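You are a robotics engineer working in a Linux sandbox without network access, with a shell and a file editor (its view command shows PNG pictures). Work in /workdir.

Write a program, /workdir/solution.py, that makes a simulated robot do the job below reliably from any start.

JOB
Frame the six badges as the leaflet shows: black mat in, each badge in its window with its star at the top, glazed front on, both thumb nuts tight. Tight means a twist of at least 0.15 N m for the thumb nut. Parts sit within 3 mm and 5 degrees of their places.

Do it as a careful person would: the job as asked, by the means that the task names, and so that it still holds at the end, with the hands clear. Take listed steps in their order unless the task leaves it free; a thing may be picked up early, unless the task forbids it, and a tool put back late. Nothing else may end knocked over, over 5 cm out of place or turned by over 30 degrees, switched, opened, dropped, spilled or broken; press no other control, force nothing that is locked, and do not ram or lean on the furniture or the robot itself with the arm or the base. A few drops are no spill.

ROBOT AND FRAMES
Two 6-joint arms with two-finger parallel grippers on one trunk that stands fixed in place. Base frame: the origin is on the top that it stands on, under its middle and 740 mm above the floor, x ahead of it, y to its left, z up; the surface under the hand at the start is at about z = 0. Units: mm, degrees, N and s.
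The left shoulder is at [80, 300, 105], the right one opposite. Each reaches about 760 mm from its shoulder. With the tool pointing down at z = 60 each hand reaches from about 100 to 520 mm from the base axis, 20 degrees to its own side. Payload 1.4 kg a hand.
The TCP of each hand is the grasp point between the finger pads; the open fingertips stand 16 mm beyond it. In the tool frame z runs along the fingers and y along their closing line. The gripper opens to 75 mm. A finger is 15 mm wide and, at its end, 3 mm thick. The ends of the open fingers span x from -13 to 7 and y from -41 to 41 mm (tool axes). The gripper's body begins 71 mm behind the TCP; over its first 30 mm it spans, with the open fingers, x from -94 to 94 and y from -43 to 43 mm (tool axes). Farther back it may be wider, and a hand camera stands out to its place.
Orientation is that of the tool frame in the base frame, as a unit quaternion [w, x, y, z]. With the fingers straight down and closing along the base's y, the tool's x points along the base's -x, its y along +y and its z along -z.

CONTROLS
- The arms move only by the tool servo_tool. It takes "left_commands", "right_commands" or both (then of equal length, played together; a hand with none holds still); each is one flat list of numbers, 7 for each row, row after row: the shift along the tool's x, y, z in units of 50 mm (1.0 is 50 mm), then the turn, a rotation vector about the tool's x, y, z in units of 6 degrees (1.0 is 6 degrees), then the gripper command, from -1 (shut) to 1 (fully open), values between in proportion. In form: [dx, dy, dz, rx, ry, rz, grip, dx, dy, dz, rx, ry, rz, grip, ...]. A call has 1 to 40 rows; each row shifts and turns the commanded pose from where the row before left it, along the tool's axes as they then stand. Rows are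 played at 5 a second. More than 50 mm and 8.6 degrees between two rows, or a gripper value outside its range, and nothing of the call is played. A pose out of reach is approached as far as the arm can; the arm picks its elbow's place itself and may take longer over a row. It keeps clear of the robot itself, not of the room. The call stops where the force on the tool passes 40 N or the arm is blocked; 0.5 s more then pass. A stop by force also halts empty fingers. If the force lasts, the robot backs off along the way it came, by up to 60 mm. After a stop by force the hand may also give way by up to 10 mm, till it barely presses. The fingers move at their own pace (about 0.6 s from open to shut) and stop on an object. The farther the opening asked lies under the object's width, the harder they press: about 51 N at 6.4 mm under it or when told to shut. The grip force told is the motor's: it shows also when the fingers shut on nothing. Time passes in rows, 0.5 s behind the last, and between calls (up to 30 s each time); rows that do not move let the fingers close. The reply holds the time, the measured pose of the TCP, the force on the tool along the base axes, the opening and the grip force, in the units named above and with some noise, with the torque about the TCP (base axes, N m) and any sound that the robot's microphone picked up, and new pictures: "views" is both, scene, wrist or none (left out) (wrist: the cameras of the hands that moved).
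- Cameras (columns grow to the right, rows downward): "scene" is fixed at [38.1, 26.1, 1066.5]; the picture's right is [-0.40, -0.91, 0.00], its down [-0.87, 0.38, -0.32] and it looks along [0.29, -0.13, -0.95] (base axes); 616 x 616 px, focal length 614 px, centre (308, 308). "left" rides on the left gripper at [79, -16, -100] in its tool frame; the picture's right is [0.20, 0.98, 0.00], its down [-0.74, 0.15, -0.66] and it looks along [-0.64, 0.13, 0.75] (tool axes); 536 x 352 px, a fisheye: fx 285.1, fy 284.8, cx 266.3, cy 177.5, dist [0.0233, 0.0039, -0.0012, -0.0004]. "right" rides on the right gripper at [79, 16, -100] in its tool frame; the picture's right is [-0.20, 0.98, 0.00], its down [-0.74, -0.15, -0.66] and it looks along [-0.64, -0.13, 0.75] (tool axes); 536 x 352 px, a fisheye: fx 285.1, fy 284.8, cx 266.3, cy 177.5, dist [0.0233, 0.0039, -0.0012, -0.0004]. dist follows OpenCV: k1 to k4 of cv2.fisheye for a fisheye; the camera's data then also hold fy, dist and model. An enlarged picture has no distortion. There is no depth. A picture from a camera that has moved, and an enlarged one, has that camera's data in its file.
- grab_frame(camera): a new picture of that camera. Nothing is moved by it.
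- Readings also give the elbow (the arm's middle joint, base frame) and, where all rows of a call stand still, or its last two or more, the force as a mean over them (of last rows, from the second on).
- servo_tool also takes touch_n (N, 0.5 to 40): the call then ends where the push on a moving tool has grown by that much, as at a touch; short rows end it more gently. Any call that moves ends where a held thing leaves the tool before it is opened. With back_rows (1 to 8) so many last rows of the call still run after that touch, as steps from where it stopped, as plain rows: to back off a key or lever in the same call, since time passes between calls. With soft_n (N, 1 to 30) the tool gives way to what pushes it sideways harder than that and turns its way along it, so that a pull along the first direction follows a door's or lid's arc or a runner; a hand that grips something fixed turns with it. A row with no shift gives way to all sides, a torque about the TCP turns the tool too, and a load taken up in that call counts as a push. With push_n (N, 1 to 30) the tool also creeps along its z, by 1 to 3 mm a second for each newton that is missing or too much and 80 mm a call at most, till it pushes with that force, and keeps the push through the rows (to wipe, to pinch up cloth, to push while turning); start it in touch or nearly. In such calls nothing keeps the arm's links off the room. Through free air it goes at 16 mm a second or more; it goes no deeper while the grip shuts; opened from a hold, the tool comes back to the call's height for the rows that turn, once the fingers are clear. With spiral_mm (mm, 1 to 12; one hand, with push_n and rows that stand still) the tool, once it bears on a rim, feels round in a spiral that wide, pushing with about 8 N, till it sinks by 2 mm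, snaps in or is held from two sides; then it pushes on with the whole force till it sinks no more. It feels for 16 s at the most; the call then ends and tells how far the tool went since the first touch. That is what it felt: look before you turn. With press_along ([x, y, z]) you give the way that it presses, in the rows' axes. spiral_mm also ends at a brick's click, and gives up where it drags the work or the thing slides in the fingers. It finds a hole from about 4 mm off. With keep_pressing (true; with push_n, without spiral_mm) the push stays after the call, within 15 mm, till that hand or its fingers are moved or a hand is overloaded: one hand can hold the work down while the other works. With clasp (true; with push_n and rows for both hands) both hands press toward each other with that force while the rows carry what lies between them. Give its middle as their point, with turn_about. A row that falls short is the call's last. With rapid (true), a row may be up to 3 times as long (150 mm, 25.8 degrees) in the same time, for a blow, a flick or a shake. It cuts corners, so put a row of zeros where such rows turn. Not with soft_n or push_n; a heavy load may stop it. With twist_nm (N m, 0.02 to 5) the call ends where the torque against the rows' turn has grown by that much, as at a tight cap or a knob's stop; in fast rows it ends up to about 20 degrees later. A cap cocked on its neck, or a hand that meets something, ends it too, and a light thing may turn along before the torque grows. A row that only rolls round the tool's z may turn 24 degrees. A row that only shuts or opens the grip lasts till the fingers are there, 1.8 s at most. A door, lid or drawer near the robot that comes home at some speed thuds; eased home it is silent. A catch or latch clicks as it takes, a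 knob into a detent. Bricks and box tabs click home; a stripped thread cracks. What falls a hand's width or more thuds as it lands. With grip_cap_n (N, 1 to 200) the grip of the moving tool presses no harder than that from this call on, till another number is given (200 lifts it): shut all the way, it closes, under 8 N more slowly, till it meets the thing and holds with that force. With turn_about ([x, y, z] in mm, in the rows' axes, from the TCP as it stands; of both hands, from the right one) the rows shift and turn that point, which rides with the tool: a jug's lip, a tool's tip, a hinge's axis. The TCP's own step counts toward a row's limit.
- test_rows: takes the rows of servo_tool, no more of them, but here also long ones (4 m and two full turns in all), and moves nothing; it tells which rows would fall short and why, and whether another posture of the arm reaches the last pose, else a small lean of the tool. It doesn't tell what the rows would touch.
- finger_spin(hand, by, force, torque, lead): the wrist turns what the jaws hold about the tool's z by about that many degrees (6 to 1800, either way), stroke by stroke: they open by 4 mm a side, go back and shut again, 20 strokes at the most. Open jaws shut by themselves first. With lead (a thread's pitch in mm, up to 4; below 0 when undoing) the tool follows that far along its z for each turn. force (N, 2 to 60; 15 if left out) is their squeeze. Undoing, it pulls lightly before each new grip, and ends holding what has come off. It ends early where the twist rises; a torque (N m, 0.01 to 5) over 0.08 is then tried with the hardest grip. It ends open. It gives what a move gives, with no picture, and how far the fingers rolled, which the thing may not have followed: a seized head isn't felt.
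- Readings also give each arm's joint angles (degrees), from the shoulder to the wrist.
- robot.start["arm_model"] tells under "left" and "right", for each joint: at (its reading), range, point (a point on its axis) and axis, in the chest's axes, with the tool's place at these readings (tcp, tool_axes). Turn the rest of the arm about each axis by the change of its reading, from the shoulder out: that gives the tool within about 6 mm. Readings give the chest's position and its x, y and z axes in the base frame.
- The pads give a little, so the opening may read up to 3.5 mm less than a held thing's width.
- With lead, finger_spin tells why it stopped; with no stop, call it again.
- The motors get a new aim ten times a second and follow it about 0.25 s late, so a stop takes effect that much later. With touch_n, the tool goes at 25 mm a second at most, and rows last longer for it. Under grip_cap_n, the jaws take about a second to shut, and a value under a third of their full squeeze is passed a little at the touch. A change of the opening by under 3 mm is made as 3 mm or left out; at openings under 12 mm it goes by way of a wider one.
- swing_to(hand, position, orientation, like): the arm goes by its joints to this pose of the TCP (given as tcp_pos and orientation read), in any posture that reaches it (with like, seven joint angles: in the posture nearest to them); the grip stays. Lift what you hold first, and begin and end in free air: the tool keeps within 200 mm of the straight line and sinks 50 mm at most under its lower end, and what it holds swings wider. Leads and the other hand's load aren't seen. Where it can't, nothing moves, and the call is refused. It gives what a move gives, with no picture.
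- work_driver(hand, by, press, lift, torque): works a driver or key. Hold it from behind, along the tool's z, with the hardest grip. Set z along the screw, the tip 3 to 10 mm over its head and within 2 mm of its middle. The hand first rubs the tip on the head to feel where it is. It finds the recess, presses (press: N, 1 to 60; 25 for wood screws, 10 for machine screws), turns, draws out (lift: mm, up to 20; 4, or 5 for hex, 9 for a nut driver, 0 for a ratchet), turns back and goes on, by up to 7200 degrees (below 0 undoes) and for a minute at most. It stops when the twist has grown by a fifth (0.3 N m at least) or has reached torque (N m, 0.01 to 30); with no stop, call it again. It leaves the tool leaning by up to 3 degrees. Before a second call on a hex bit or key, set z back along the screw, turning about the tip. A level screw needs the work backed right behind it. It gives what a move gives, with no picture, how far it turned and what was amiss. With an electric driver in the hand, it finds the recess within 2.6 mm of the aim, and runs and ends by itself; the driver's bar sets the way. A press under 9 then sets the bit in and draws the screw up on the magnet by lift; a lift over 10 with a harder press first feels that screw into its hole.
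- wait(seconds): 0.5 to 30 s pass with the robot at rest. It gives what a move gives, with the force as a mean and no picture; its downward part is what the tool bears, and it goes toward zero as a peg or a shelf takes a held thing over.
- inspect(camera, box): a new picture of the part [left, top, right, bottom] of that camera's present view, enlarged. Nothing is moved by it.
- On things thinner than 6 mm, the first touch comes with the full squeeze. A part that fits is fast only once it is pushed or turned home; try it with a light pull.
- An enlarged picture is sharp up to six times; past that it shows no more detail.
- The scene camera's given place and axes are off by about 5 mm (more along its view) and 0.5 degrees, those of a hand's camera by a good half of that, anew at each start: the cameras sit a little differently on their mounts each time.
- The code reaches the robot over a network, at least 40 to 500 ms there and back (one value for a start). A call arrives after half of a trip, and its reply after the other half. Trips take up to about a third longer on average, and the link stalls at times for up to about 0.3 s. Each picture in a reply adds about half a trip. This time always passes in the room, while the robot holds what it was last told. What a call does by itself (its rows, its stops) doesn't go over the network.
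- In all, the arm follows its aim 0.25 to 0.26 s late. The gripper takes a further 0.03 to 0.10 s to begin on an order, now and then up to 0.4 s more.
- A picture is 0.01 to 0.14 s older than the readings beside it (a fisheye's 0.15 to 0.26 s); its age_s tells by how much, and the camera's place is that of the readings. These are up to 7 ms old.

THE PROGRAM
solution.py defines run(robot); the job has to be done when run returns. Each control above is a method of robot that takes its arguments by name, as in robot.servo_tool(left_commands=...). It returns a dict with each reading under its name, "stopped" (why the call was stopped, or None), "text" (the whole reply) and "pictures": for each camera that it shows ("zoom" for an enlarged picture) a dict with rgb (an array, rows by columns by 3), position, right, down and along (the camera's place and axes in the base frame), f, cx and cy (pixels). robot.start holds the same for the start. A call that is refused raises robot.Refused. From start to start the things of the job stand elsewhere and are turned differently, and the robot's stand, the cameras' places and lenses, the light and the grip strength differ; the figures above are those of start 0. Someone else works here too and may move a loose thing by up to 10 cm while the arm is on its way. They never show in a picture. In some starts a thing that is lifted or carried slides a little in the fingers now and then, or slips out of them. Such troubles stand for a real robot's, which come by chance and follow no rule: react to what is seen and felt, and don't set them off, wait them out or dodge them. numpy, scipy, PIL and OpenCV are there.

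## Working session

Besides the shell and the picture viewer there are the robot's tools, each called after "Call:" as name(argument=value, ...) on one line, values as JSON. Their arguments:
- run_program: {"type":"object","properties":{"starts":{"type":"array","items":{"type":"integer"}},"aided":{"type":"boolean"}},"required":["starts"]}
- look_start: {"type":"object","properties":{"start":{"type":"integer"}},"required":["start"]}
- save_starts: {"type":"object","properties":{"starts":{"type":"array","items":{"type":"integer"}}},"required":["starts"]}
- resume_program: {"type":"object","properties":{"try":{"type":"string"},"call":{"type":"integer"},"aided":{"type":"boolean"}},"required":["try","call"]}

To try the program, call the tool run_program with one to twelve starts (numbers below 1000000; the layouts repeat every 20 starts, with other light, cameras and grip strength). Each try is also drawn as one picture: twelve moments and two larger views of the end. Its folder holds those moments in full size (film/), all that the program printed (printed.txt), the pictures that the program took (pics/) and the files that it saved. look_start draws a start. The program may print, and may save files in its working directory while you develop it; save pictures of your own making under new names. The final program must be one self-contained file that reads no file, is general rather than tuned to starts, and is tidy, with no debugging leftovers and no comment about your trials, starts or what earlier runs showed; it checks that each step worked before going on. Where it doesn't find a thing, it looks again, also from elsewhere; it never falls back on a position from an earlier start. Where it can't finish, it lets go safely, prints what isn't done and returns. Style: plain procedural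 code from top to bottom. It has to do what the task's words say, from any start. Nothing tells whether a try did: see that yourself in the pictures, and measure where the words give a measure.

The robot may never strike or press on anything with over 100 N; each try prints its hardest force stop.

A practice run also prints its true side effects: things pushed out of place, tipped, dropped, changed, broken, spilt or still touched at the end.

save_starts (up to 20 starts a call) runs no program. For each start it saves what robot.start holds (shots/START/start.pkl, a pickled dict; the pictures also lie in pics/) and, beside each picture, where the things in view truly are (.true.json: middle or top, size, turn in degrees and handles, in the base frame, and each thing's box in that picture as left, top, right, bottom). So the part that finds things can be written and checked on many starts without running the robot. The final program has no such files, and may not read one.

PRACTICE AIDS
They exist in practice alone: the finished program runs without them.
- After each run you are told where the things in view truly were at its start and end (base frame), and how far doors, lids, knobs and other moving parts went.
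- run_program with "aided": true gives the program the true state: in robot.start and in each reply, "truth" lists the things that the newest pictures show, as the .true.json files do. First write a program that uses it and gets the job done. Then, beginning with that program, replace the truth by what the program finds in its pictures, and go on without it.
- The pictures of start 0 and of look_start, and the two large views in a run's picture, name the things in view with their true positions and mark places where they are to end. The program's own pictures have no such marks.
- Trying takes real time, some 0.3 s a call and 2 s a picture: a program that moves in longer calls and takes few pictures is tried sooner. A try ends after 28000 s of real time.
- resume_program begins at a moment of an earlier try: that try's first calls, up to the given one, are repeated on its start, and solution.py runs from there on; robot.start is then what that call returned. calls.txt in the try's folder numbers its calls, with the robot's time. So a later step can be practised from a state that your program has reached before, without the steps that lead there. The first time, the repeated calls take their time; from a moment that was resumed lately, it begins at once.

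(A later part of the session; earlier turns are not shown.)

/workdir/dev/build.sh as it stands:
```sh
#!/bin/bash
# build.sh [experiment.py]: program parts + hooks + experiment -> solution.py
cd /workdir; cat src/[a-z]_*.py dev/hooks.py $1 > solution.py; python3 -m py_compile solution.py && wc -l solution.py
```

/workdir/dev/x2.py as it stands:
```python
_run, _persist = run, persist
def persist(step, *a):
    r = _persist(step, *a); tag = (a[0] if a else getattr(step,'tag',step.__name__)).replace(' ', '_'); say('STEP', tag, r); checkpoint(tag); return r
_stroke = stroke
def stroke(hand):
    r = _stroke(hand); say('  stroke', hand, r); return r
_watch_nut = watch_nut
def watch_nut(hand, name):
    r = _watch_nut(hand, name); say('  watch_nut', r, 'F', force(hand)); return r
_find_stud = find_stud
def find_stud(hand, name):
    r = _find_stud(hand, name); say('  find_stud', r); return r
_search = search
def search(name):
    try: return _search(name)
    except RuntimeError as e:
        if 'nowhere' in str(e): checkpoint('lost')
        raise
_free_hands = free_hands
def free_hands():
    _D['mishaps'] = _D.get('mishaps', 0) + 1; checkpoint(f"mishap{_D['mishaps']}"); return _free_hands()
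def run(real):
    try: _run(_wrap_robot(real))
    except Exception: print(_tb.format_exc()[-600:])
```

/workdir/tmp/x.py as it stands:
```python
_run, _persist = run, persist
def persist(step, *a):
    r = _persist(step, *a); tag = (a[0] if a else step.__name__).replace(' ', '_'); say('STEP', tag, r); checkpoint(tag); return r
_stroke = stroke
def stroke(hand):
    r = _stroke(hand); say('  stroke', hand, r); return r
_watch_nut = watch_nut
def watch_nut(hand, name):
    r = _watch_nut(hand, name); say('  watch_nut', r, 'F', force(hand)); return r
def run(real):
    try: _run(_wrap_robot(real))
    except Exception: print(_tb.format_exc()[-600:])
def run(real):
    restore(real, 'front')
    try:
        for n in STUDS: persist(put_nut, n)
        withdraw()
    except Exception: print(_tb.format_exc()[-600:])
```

Call:
run_program(starts=[160,161,162,163,164,165,166,167,168,169,170,171], aided=true)

```text
start 160: the program ran to its end; ended at 0 s after 0 calls; force stops 0; side effects: none; picture: runs/046_start160/film.png
truly, at the start (base frame, mm): window mat middle [459.0, -252.0, 21.0], turned -90.0 degrees; glazed front middle [439.0, 268.0, 27.0], turned -90.0 degrees; red souvenir badge middle [275.0, -252.0, 20.0], turned -55.0 degrees; yellow souvenir badge middle [345.0, -322.0, 20.0], turned -140.0 degrees; green souvenir badge middle [275.0, -182.0, 20.0], turned -70.0 degrees; blue souvenir badge middle [345.0, -182.0, 20.0], turned -115.0 degrees; purple souvenir badge middle [275.0, -322.0, 20.0], turned -30.0 degrees; orange souvenir badge middle [345.0, -252.0, 20.0], turned -130.0 degrees; thumb nut middle [292.0, 225.0, 16.0], turned -90.0 degrees; thumb nut middle [292.0, 305.0, 16.0], turned -90.0 degrees; badge frame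 work board middle [387.0, 10.0, 10.0], turned -90.0 degrees; shadow box middle [342.0, 10.0, 30.0], turned -90.0 degrees; badge frame leaflet middle [647.0, 21.0, 133.0], turned -89.0 degrees
truly, at the end (base frame, mm): window mat middle [459.0, -252.0, 21.0], turned -90.0 degrees; glazed front middle [439.0, 268.0, 27.0], turned -90.0 degrees; red souvenir badge middle [275.0, -252.0, 20.0], turned -55.0 degrees; yellow souvenir badge middle [345.0, -322.0, 20.0], turned -140.0 degrees; green souvenir badge middle [275.0, -182.0, 20.0], turned -70.0 degrees; blue souvenir badge middle [345.0, -182.0, 20.0], turned -115.0 degrees; purple souvenir badge middle [275.0, -322.0, 20.0], turned -30.0 degrees; orange souvenir badge middle [345.0, -252.0, 20.0], turned -130.0 degrees; thumb nut middle [292.0, 225.0, 16.0], turned -90.0 degrees; thumb nut middle [292.0, 305.0, 16.0], turned -90.0 degrees; badge frame work board middle [387.0, 10.0, 10.0], turned -90.0 degrees; shadow box middle [342.0, 10.0, 30.0], turned -90.0 degrees; badge frame leaflet middle [647.0, 21.0, 133.0], turned -89.0 degrees
Traceback (most recent call last):
  File "solution.py", line 1756, in run
    try: _run(_wrap_robot(real))
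         ^^^^
NameError: name '_run' is not defined. Did you mean: 'run'?

start 161: the program ran to its end; ended at 0 s after 0 calls; force stops 0; side effects: none; picture: runs/046_start161/film.png
truly, at the start (base frame, mm): window mat middle [409.0, -252.0, 21.0], turned -90.0 degrees; glazed front middle [389.0, 268.0, 27.0], turned -90.0 degrees; red souvenir badge middle [225.0, -252.0, 20.0], turned -55.0 degrees; yellow souvenir badge middle [295.0, -322.0, 20.0], turned -140.0 degrees; green souvenir badge middle [225.0, -182.0, 20.0], turned -70.0 degrees; blue souvenir badge middle [295.0, -182.0, 20.0], turned -115.0 degrees; purple souvenir badge middle [225.0, -322.0, 20.0], turned -30.0 degrees; orange souvenir badge middle [295.0, -252.0, 20.0], turned -130.0 degrees; thumb nut middle [242.0, 225.0, 16.0], turned -90.0 degrees; thumb nut middle [242.0, 305.0, 16.0], turned -90.0 degrees; badge frame work board middle [337.0, 10.0, 10.0], turned -90.0 degrees; shadow box middle [292.0, 10.0, 30.0], turned -90.0 degrees; badge frame leaflet middle [597.0, 37.0, 133.0], turned -91.0 degrees
truly, at the end (base frame, mm): window mat middle [409.0, -252.0, 21.0], turned -90.0 degrees; glazed front middle [389.0, 268.0, 27.0], turned -90.0 degrees; red souvenir badge middle [225.0, -252.0, 20.0], turned -55.0 degrees; yellow souvenir badge middle [295.0, -322.0, 20.0], turned -140.0 degrees; green souvenir badge middle [225.0, -182.0, 20.0], turned -70.0 degrees; blue souvenir badge middle [295.0, -182.0, 20.0], turned -115.0 degrees; purple souvenir badge middle [225.0, -322.0, 20.0], turned -30.0 degrees; orange souvenir badge middle [295.0, -252.0, 20.0], turned -130.0 degrees; thumb nut middle [242.0, 225.0, 16.0], turned -90.0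 degrees; thumb nut middle [242.0, 305.0, 16.0], turned -90.0 degrees; badge frame work board middle [337.0, 10.0, 10.0], turned -90.0 degrees; shadow box middle [292.0, 10.0, 30.0], turned -90.0 degrees; badge frame leaflet middle [597.0, 37.0, 133.0], turned -91.0 degrees
Traceback (most recent call last):
  File "solution.py", line 1756, in run
    try: _run(_wrap_robot(real))
         ^^^^
NameError: name '_run' is not defined. Did you mean: 'run'?

start 162: the program ran to its end; ended at 0 s after 0 calls; force stops 0; side effects: none; picture: runs/046_start162/film.png
truly, at the start (base frame, mm): window mat middle [459.0, -202.0, 21.0], turned -90.0 degrees; glazed front middle [439.0, 318.0, 27.0], turned -90.0 degrees; red souvenir badge middle [275.0, -202.0, 20.0], turned -55.0 degrees; yellow souvenir badge middle [345.0, -272.0, 20.0], turned -140.0 degrees; green souvenir badge middle [275.0, -132.0, 20.0], turned -70.0 degrees; blue souvenir badge middle [345.0, -132.0, 20.0], turned -115.0 degrees; purple souvenir badge middle [275.0, -272.0, 20.0], turned -30.0 degrees; orange souvenir badge middle [345.0, -202.0, 20.0], turned -130.0 degrees; thumb nut middle [292.0, 275.0, 16.0], turned -90.0 degrees; thumb nut middle [292.0, 355.0, 16.0], turned -90.0 degrees; badge frame work board middle [387.0, 60.0, 10.0], turned -90.0 degrees; shadow box middle [342.0, 60.0, 30.0], turned -90.0 degrees; badge frame leaflet middle [649.0, 7.0, 133.0], turned -90.0 degrees
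truly, at the end (base frame, mm): window mat middle [459.0, -202.0, 21.0], turned -90.0 degrees; glazed front middle [439.0, 318.0, 27.0], turned -90.0 degrees; red souvenir badge middle [275.0, -202.0, 20.0], turned -55.0 degrees; yellow souvenir badge middle [345.0, -272.0, 20.0], turned -140.0 degrees; green souvenir badge middle [275.0, -132.0, 20.0], turned -70.0 degrees; blue souvenir badge middle [345.0, -132.0, 20.0], turned -115.0 degrees; purple souvenir badge middle [275.0, -272.0, 20.0], turned -30.0 degrees; orange souvenir badge middle [345.0, -202.0, 20.0], turned -130.0 degrees; thumb nut middle [292.0, 275.0, 16.0], turned -90.0 degrees; thumb nut middle [292.0, 355.0, 16.0], turned -90.0 degrees; badge frame work board middle [387.0, 60.0, 10.0], turned -90.0 degrees; shadow box middle [342.0, 60.0, 30.0], turned -90.0 degrees; badge frame leaflet middle [649.0, 7.0, 133.0], turned -90.0 degrees
Traceback (most recent call last):
  File "solution.py", line 1756, in run
    try: _run(_wrap_robot(real))
         ^^^^
NameError: name '_run' is not defined. Did you mean: 'run'?

start 163: the program ran to its end; ended at 0 s after 0 calls; force stops 0; side effects: none; picture: runs/046_start163/film.png
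truly, at the start (base frame, mm): window mat middle [459.0, -102.0, 21.0], turned -90.0 degrees; glazed front middle [439.0, 418.0, 27.0], turned -90.0 degrees; red souvenir badge middle [275.0, -102.0, 20.0], turned -55.0 degrees; yellow souvenir badge middle [345.0, -172.0, 20.0], turned -140.0 degrees; green souvenir badge middle [275.0, -32.0, 20.0], turned -70.0 degrees; blue souvenir badge middle [345.0, -32.0, 20.0], turned -115.0 degrees; purple souvenir badge middle [275.0, -172.0, 20.0], turned -30.0 degrees; orange souvenir badge middle [345.0, -102.0, 20.0], turned -130.0 degrees; thumb nut middle [292.0, 375.0, 16.0], turned -90.0 degrees; thumb nut middle [292.0, 455.0, 16.0], turned -90.0 degrees; badge frame work board middle [387.0, 160.0, 10.0], turned -90.0 degrees; shadow box middle [342.0, 160.0, 30.0], turned -90.0 degrees; badge frame leaflet middle [644.0, 150.0, 133.0], turned -91.0 degrees
truly, at the end (base frame, mm): window mat middle [459.0, -102.0, 21.0], turned -90.0 degrees; glazed front middle [439.0, 418.0, 27.0], turned -90.0 degrees; red souvenir badge middle [275.0, -102.0, 20.0], turned -55.0 degrees; yellow souvenir badge middle [345.0, -172.0, 20.0], turned -140.0 degrees; green souvenir badge middle [275.0, -32.0, 20.0], turned -70.0 degrees; blue souvenir badge middle [345.0, -32.0, 20.0], turned -115.0 degrees; purple souvenir badge middle [275.0, -172.0, 20.0], turned -30.0 degrees; orange souvenir badge middle [345.0, -102.0, 20.0], turned -130.0 degrees; thumb nut middle [292.0, 375.0, 16.0], turned -90.0 degrees; thumb nut middle [292.0, 455.0, 16.0], turned -90.0 degrees; badge frame work board middle [387.0, 160.0, 10.0], turned -90.0 degrees; shadow box middle [342.0, 160.0, 30.0], turned -90.0 degrees; badge frame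 leaflet middle [644.0, 150.0, 133.0], turned -91.0 degrees
Traceback (most recent call last):
  File "solution.py", line 1756, in run
    try: _run(_wrap_robot(real))
         ^^^^
NameError: name '_run' is not defined. Did you mean: 'run'?

start 164: the program ran to its end; ended at 0 s after 0 calls; force stops 0; side effects: none; picture: runs/046_start164/film.png
truly, at the start (base frame, mm): window mat middle [459.0, -202.0, 21.0], turned -90.0 degrees; glazed front middle [439.0, 318.0, 27.0], turned -90.0 degrees; red souvenir badge middle [275.0, -202.0, 20.0], turned -55.0 degrees; yellow souvenir badge middle [345.0, -272.0, 20.0], turned -140.0 degrees; green souvenir badge middle [275.0, -132.0, 20.0], turned -70.0 degrees; blue souvenir badge middle [345.0, -132.0, 20.0], turned -115.0 degrees; purple souvenir badge middle [275.0, -272.0, 20.0], turned -30.0 degrees; orange souvenir badge middle [345.0, -202.0, 20.0], turned -130.0 degrees; thumb nut middle [292.0, 275.0, 16.0], turned -90.0 degrees; thumb nut middle [292.0, 355.0, 16.0], turned -90.0 degrees; badge frame work board middle [387.0, 60.0, 10.0], turned -90.0 degrees; shadow box middle [342.0, 60.0, 30.0], turned -90.0 degrees; badge frame leaflet middle [642.0, 28.0, 133.0], turned -90.0 degrees
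truly, at the end (base frame, mm): window mat middle [459.0, -202.0, 21.0], turned -90.0 degrees; glazed front middle [439.0, 318.0, 27.0], turned -90.0 degrees; red souvenir badge middle [275.0, -202.0, 20.0], turned -55.0 degrees; yellow souvenir badge middle [345.0, -272.0, 20.0], turned -140.0 degrees; green souvenir badge middle [275.0, -132.0, 20.0], turned -70.0 degrees; blue souvenir badge middle [345.0, -132.0, 20.0], turned -115.0 degrees; purple souvenir badge middle [275.0, -272.0, 20.0], turned -30.0 degrees; orange souvenir badge middle [345.0, -202.0, 20.0], turned -130.0 degrees; thumb nut middle [292.0, 275.0, 16.0], turned -90.0 degrees; thumb nut middle [292.0, 355.0, 16.0], turned -90.0 degrees; badge frame work board middle [387.0, 60.0, 10.0], turned -90.0 degrees; shadow box middle [342.0, 60.0, 30.0], turned -90.0 degrees; badge frame leaflet middle [642.0, 28.0, 133.0], turned -90.0 degrees
Traceback (most recent call last):
  File "solution.py", line 1756, in run
    try: _run(_wrap_robot(real))
         ^^^^
NameError: name '_run' is not defined. Did you mean: 'run'?

start 165: the program ran to its end; ended at 0 s after 0 calls; force stops 0; side effects: none; picture: runs/046_start165/film.png
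truly, at the start (base frame, mm): window mat middle [459.0, -102.0, 21.0], turned -90.0 degrees; glazed front middle [439.0, 418.0, 27.0], turned -90.0 degrees; red souvenir badge middle [275.0, -102.0, 20.0], turned -55.0 degrees; yellow souvenir badge middle [345.0, -172.0, 20.0], turned -140.0 degrees; green souvenir badge middle [275.0, -32.0, 20.0], turned -70.0 degrees; blue souvenir badge middle [345.0, -32.0, 20.0], turned -115.0 degrees; purple souvenir badge middle [275.0, -172.0, 20.0], turned -30.0 degrees; orange souvenir badge middle [345.0, -102.0, 20.0], turned -130.0 degrees; thumb nut middle [292.0, 375.0, 16.0], turned -90.0 degrees; thumb nut middle [292.0, 455.0, 16.0], turned -90.0 degrees; badge frame work board middle [387.0, 160.0, 10.0], turned -90.0 degrees; shadow box middle [342.0, 160.0, 30.0], turned -90.0 degrees; badge frame leaflet middle [642.0, 160.0, 133.0], turned -90.0 degrees
truly, at the end (base frame, mm): window mat middle [459.0, -102.0, 21.0], turned -90.0 degrees; glazed front middle [439.0, 418.0, 27.0], turned -90.0 degrees; red souvenir badge middle [275.0, -102.0, 20.0], turned -55.0 degrees; yellow souvenir badge middle [345.0, -172.0, 20.0], turned -140.0 degrees; green souvenir badge middle [275.0, -32.0, 20.0], turned -70.0 degrees; blue souvenir badge middle [345.0, -32.0, 20.0], turned -115.0 degrees; purple souvenir badge middle [275.0, -172.0, 20.0], turned -30.0 degrees; orange souvenir badge middle [345.0, -102.0, 20.0], turned -130.0 degrees; thumb nut middle [292.0, 375.0, 16.0], turned -90.0 degrees; thumb nut middle [292.0, 455.0, 16.0], turned -90.0 degrees; badge frame work board middle [387.0, 160.0, 10.0], turned -90.0 degrees; shadow box middle [342.0, 160.0, 30.0], turned -90.0 degrees; badge frame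 leaflet middle [642.0, 160.0, 133.0], turned -90.0 degrees
Traceback (most recent call last):
  File "solution.py", line 1756, in run
    try: _run(_wrap_robot(real))
         ^^^^
NameError: name '_run' is not defined. Did you mean: 'run'?

start 166: the program ran to its end; ended at 0 s after 0 calls; force stops 0; side effects: none; picture: runs/046_start166/film.png
truly, at the start (base frame, mm): window mat middle [459.0, -252.0, 21.0], turned -90.0 degrees; glazed front middle [439.0, 268.0, 27.0], turned -90.0 degrees; red souvenir badge middle [275.0, -252.0, 20.0], turned -55.0 degrees; yellow souvenir badge middle [345.0, -322.0, 20.0], turned -140.0 degrees; green souvenir badge middle [275.0, -182.0, 20.0], turned -70.0 degrees; blue souvenir badge middle [345.0, -182.0, 20.0], turned -115.0 degrees; purple souvenir badge middle [275.0, -322.0, 20.0], turned -30.0 degrees; orange souvenir badge middle [345.0, -252.0, 20.0], turned -130.0 degrees; thumb nut middle [292.0, 225.0, 16.0], turned -90.0 degrees; thumb nut middle [292.0, 305.0, 16.0], turned -90.0 degrees; badge frame work board middle [387.0, 10.0, 10.0], turned -90.0 degrees; shadow box middle [342.0, 10.0, 30.0], turned -90.0 degrees; badge frame leaflet middle [642.0, 10.0, 133.0], turned -90.0 degrees
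truly, at the end (base frame, mm): window mat middle [459.0, -252.0, 21.0], turned -90.0 degrees; glazed front middle [439.0, 268.0, 27.0], turned -90.0 degrees; red souvenir badge middle [275.0, -252.0, 20.0], turned -55.0 degrees; yellow souvenir badge middle [345.0, -322.0, 20.0], turned -140.0 degrees; green souvenir badge middle [275.0, -182.0, 20.0], turned -70.0 degrees; blue souvenir badge middle [345.0, -182.0, 20.0], turned -115.0 degrees; purple souvenir badge middle [275.0, -322.0, 20.0], turned -30.0 degrees; orange souvenir badge middle [345.0, -252.0, 20.0], turned -130.0 degrees; thumb nut middle [292.0, 225.0, 16.0], turned -90.0 degrees; thumb nut middle [292.0, 305.0, 16.0], turned -90.0 degrees; badge frame work board middle [387.0, 10.0, 10.0], turned -90.0 degrees; shadow box middle [342.0, 10.0, 30.0], turned -90.0 degrees; badge frame leaflet middle [642.0, 10.0, 133.0], turned -90.0 degrees
Traceback (most recent call last):
  File "solution.py", line 1756, in run
    try: _run(_wrap_robot(real))
         ^^^^
NameError: name '_run' is not defined. Did you mean: 'run'?

start 167: the program ran to its end; ended at 0 s after 0 calls; force stops 0; side effects: none; picture: runs/046_start167/film.png
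truly, at the start (base frame, mm): window mat middle [409.0, -202.0, 21.0], turned -90.0 degrees; glazed front middle [389.0, 318.0, 27.0], turned -90.0 degrees; red souvenir badge middle [225.0, -202.0, 20.0], turned -55.0 degrees; yellow souvenir badge middle [295.0, -272.0, 20.0], turned -140.0 degrees; green souvenir badge middle [225.0, -132.0, 20.0], turned -70.0 degrees; blue souvenir badge middle [295.0, -132.0, 20.0], turned -115.0 degrees; purple souvenir badge middle [225.0, -272.0, 20.0], turned -30.0 degrees; orange souvenir badge middle [295.0, -202.0, 20.0], turned -130.0 degrees; thumb nut middle [242.0, 275.0, 16.0], turned -90.0 degrees; thumb nut middle [242.0, 355.0, 16.0], turned -90.0 degrees; badge frame work board middle [337.0, 60.0, 10.0], turned -90.0 degrees; shadow box middle [292.0, 60.0, 30.0], turned -90.0 degrees; badge frame leaflet middle [592.0, 60.0, 133.0], turned -90.0 degrees
truly, at the end (base frame, mm): window mat middle [409.0, -202.0, 21.0], turned -90.0 degrees; glazed front middle [389.0, 318.0, 27.0], turned -90.0 degrees; red souvenir badge middle [225.0, -202.0, 20.0], turned -55.0 degrees; yellow souvenir badge middle [295.0, -272.0, 20.0], turned -140.0 degrees; green souvenir badge middle [225.0, -132.0, 20.0], turned -70.0 degrees; blue souvenir badge middle [295.0, -132.0, 20.0], turned -115.0 degrees; purple souvenir badge middle [225.0, -272.0, 20.0], turned -30.0 degrees; orange souvenir badge middle [295.0, -202.0, 20.0], turned -130.0 degrees; thumb nut middle [242.0, 275.0, 16.0], turned -90.0 degrees; thumb nut middle [242.0, 355.0, 16.0], turned -90.0 degrees; badge frame work board middle [337.0, 60.0, 10.0], turned -90.0 degrees; shadow box middle [292.0, 60.0, 30.0], turned -90.0 degrees; badge frame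 leaflet middle [592.0, 60.0, 133.0], turned -90.0 degrees
Traceback (most recent call last):
  File "solution.py", line 1756, in run
    try: _run(_wrap_robot(real))
         ^^^^
NameError: name '_run' is not defined. Did you mean: 'run'?

start 168: the program ran to its end; ended at 0 s after 0 calls; force stops 0; side effects: none; picture: runs/046_start168/film.png
truly, at the start (base frame, mm): window mat middle [459.0, -202.0, 21.0], turned -90.0 degrees; glazed front middle [439.0, 318.0, 27.0], turned -90.0 degrees; red souvenir badge middle [275.0, -202.0, 20.0], turned -55.0 degrees; yellow souvenir badge middle [345.0, -272.0, 20.0], turned -140.0 degrees; green souvenir badge middle [275.0, -132.0, 20.0], turned -70.0 degrees; blue souvenir badge middle [345.0, -132.0, 20.0], turned -115.0 degrees; purple souvenir badge middle [275.0, -272.0, 20.0], turned -30.0 degrees; orange souvenir badge middle [345.0, -202.0, 20.0], turned -130.0 degrees; thumb nut middle [292.0, 275.0, 16.0], turned -90.0 degrees; thumb nut middle [292.0, 355.0, 16.0], turned -90.0 degrees; badge frame work board middle [387.0, 60.0, 10.0], turned -90.0 degrees; shadow box middle [342.0, 60.0, 30.0], turned -90.0 degrees; badge frame leaflet middle [642.0, 60.0, 133.0], turned -90.0 degrees
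truly, at the end (base frame, mm): window mat middle [459.0, -202.0, 21.0], turned -90.0 degrees; glazed front middle [439.0, 318.0, 27.0], turned -90.0 degrees; red souvenir badge middle [275.0, -202.0, 20.0], turned -55.0 degrees; yellow souvenir badge middle [345.0, -272.0, 20.0], turned -140.0 degrees; green souvenir badge middle [275.0, -132.0, 20.0], turned -70.0 degrees; blue souvenir badge middle [345.0, -132.0, 20.0], turned -115.0 degrees; purple souvenir badge middle [275.0, -272.0, 20.0], turned -30.0 degrees; orange souvenir badge middle [345.0, -202.0, 20.0], turned -130.0 degrees; thumb nut middle [292.0, 275.0, 16.0], turned -90.0 degrees; thumb nut middle [292.0, 355.0, 16.0], turned -90.0 degrees; badge frame work board middle [387.0, 60.0, 10.0], turned -90.0 degrees; shadow box middle [342.0, 60.0, 30.0], turned -90.0 degrees; badge frame leaflet middle [642.0, 60.0, 133.0], turned -90.0 degrees
Traceback (most recent call last):
  File "solution.py", line 1756, in run
    try: _run(_wrap_robot(real))
         ^^^^
NameError: name '_run' is not defined. Did you mean: 'run'?

start 169: the program ran to its end; ended at 0 s after 0 calls; force stops 0; side effects: none; picture: runs/046_start169/film.png
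truly, at the start (base frame, mm): window mat middle [459.0, -102.0, 21.0], turned -90.0 degrees; glazed front middle [439.0, 418.0, 27.0], turned -90.0 degrees; red souvenir badge middle [275.0, -102.0, 20.0], turned -55.0 degrees; yellow souvenir badge middle [345.0, -172.0, 20.0], turned -140.0 degrees; green souvenir badge middle [275.0, -32.0, 20.0], turned -70.0 degrees; blue souvenir badge middle [345.0, -32.0, 20.0], turned -115.0 degrees; purple souvenir badge middle [275.0, -172.0, 20.0], turned -30.0 degrees; orange souvenir badge middle [345.0, -102.0, 20.0], turned -130.0 degrees; thumb nut middle [292.0, 375.0, 16.0], turned -90.0 degrees; thumb nut middle [292.0, 455.0, 16.0], turned -90.0 degrees; badge frame work board middle [387.0, 160.0, 10.0], turned -90.0 degrees; shadow box middle [342.0, 160.0, 30.0], turned -90.0 degrees; badge frame leaflet middle [642.0, 160.0, 133.0], turned -90.0 degrees
truly, at the end (base frame, mm): window mat middle [459.0, -102.0, 21.0], turned -90.0 degrees; glazed front middle [439.0, 418.0, 27.0], turned -90.0 degrees; red souvenir badge middle [275.0, -102.0, 20.0], turned -55.0 degrees; yellow souvenir badge middle [345.0, -172.0, 20.0], turned -140.0 degrees; green souvenir badge middle [275.0, -32.0, 20.0], turned -70.0 degrees; blue souvenir badge middle [345.0, -32.0, 20.0], turned -115.0 degrees; purple souvenir badge middle [275.0, -172.0, 20.0], turned -30.0 degrees; orange souvenir badge middle [345.0, -102.0, 20.0], turned -130.0 degrees; thumb nut middle [292.0, 375.0, 16.0], turned -90.0 degrees; thumb nut middle [292.0, 455.0, 16.0], turned -90.0 degrees; badge frame work board middle [387.0, 160.0, 10.0], turned -90.0 degrees; shadow box middle [342.0, 160.0, 30.0], turned -90.0 degrees; badge frame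 leaflet middle [642.0, 160.0, 133.0], turned -90.0 degrees
Traceback (most recent call last):
  File "solution.py", line 1756, in run
    try: _run(_wrap_robot(real))
         ^^^^
NameError: name '_run' is not defined. Did you mean: 'run'?

start 170: the program ran to its end; ended at 0 s after 0 calls; force stops 0; side effects: none; picture: runs/046_start170/film.png
truly, at the start (base frame, mm): window mat middle [459.0, -252.0, 21.0], turned -90.0 degrees; glazed front middle [439.0, 268.0, 27.0], turned -90.0 degrees; red souvenir badge middle [275.0, -252.0, 20.0], turned -55.0 degrees; yellow souvenir badge middle [345.0, -322.0, 20.0], turned -140.0 degrees; green souvenir badge middle [275.0, -182.0, 20.0], turned -70.0 degrees; blue souvenir badge middle [345.0, -182.0, 20.0], turned -115.0 degrees; purple souvenir badge middle [275.0, -322.0, 20.0], turned -30.0 degrees; orange souvenir badge middle [345.0, -252.0, 20.0], turned -130.0 degrees; thumb nut middle [292.0, 225.0, 16.0], turned -90.0 degrees; thumb nut middle [292.0, 305.0, 16.0], turned -90.0 degrees; badge frame work board middle [387.0, 10.0, 10.0], turned -90.0 degrees; shadow box middle [342.0, 10.0, 30.0], turned -90.0 degrees; badge frame leaflet middle [642.0, 10.0, 133.0], turned -90.0 degrees
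truly, at the end (base frame, mm): window mat middle [459.0, -252.0, 21.0], turned -90.0 degrees; glazed front middle [439.0, 268.0, 27.0], turned -90.0 degrees; red souvenir badge middle [275.0, -252.0, 20.0], turned -55.0 degrees; yellow souvenir badge middle [345.0, -322.0, 20.0], turned -140.0 degrees; green souvenir badge middle [275.0, -182.0, 20.0], turned -70.0 degrees; blue souvenir badge middle [345.0, -182.0, 20.0], turned -115.0 degrees; purple souvenir badge middle [275.0, -322.0, 20.0], turned -30.0 degrees; orange souvenir badge middle [345.0, -252.0, 20.0], turned -130.0 degrees; thumb nut middle [292.0, 225.0, 16.0], turned -90.0 degrees; thumb nut middle [292.0, 305.0, 16.0], turned -90.0 degrees; badge frame work board middle [387.0, 10.0, 10.0], turned -90.0 degrees; shadow box middle [342.0, 10.0, 30.0], turned -90.0 degrees; badge frame leaflet middle [642.0, 10.0, 133.0], turned -90.0 degrees
Traceback (most recent call last):
  File "solution.py", line 1756, in run
    try: _run(_wrap_robot(real))
         ^^^^
NameError: name '_run' is not defined. Did you mean: 'run'?

start 171: the program ran to its end; ended at 0 s after 0 calls; force stops 0; side effects: none; picture: runs/046_start171/film.png
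truly, at the start (base frame, mm): window mat middle [409.0, -202.0, 21.0], turned -90.0 degrees; glazed front middle [389.0, 318.0, 27.0], turned -90.0 degrees; red souvenir badge middle [225.0, -202.0, 20.0], turned -55.0 degrees; yellow souvenir badge middle [295.0, -272.0, 20.0], turned -140.0 degrees; green souvenir badge middle [225.0, -132.0, 20.0], turned -70.0 degrees; blue souvenir badge middle [295.0, -132.0, 20.0], turned -115.0 degrees; purple souvenir badge middle [225.0, -272.0, 20.0], turned -30.0 degrees; orange souvenir badge middle [295.0, -202.0, 20.0], turned -130.0 degrees; thumb nut middle [242.0, 275.0, 16.0], turned -90.0 degrees; thumb nut middle [242.0, 355.0, 16.0], turned -90.0 degrees; badge frame work board middle [337.0, 60.0, 10.0], turned -90.0 degrees; shadow box middle [292.0, 60.0, 30.0], turned -90.0 degrees; badge frame leaflet middle [592.0, 60.0, 133.0], turned -90.0 degrees
truly, at the end (base frame, mm): window mat middle [409.0, -202.0, 21.0], turned -90.0 degrees; glazed front middle [389.0, 318.0, 27.0], turned -90.0 degrees; red souvenir badge middle [225.0, -202.0, 20.0], turned -55.0 degrees; yellow souvenir badge middle [295.0, -272.0, 20.0], turned -140.0 degrees; green souvenir badge middle [225.0, -132.0, 20.0], turned -70.0 degrees; blue souvenir badge middle [295.0, -132.0, 20.0], turned -115.0 degrees; purple souvenir badge middle [225.0, -272.0, 20.0], turned -30.0 degrees; orange souvenir badge middle [295.0, -202.0, 20.0], turned -130.0 degrees; thumb nut middle [242.0, 275.0, 16.0], turned -90.0 degrees; thumb nut middle [242.0, 355.0, 16.0], turned -90.0 degrees; badge frame work board middle [337.0, 60.0, 10.0], turned -90.0 degrees; shadow box middle [292.0, 60.0, 30.0], turned -90.0 degrees; badge frame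 leaflet middle [592.0, 60.0, 133.0], turned -90.0 degrees
Traceback (most recent call last):
  File "solution.py", line 1756, in run
    try: _run(_wrap_robot(real))
         ^^^^
NameError: name '_run' is not defined. Did you mean: 'run'?
```

```bash
cd /workdir; cat dev/x2.py dev/x13.py > tmp/x.py; dev/build.sh tmp/x.py; python3 - <<'E'
import ast,builtins
src=open('/workdir/solution.py').read(); t=ast.parse(src)
defined=set(dir(builtins))
for n in ast.walk(t):
    if isinstance(n,(ast.FunctionDef,)): defined.add(n.name)
    if isinstance(n,ast.arg): defined.add(n.arg)
    if isinstance(n,ast.Name) and isinstance(n.ctx,ast.Store): defined.add(n.id)
    if isinstance(n,ast.alias): defined.add((n.asname or n.name).split('.')[0])
    if isinstance(n,ast.ExceptHandler) and n.name: defined.add(n.name)
print({n.id for n in ast.walk(t) if isinstance(n,ast.Name) and isinstance(n.ctx,ast.Load)}-defined)
E
rm -rf runs/046_start*/film; mkdir -p tmp/d_start160 && cd tmp/d_start160 && python3 -c "
import sys; sys.path.insert(0,'/workdir'); import solution; print(solution.put_nut, solution._rng)"
```

```text
1781 solution.py
set()
<function put_nut at 0x7fe6652e5260> Generator(PCG64)
```

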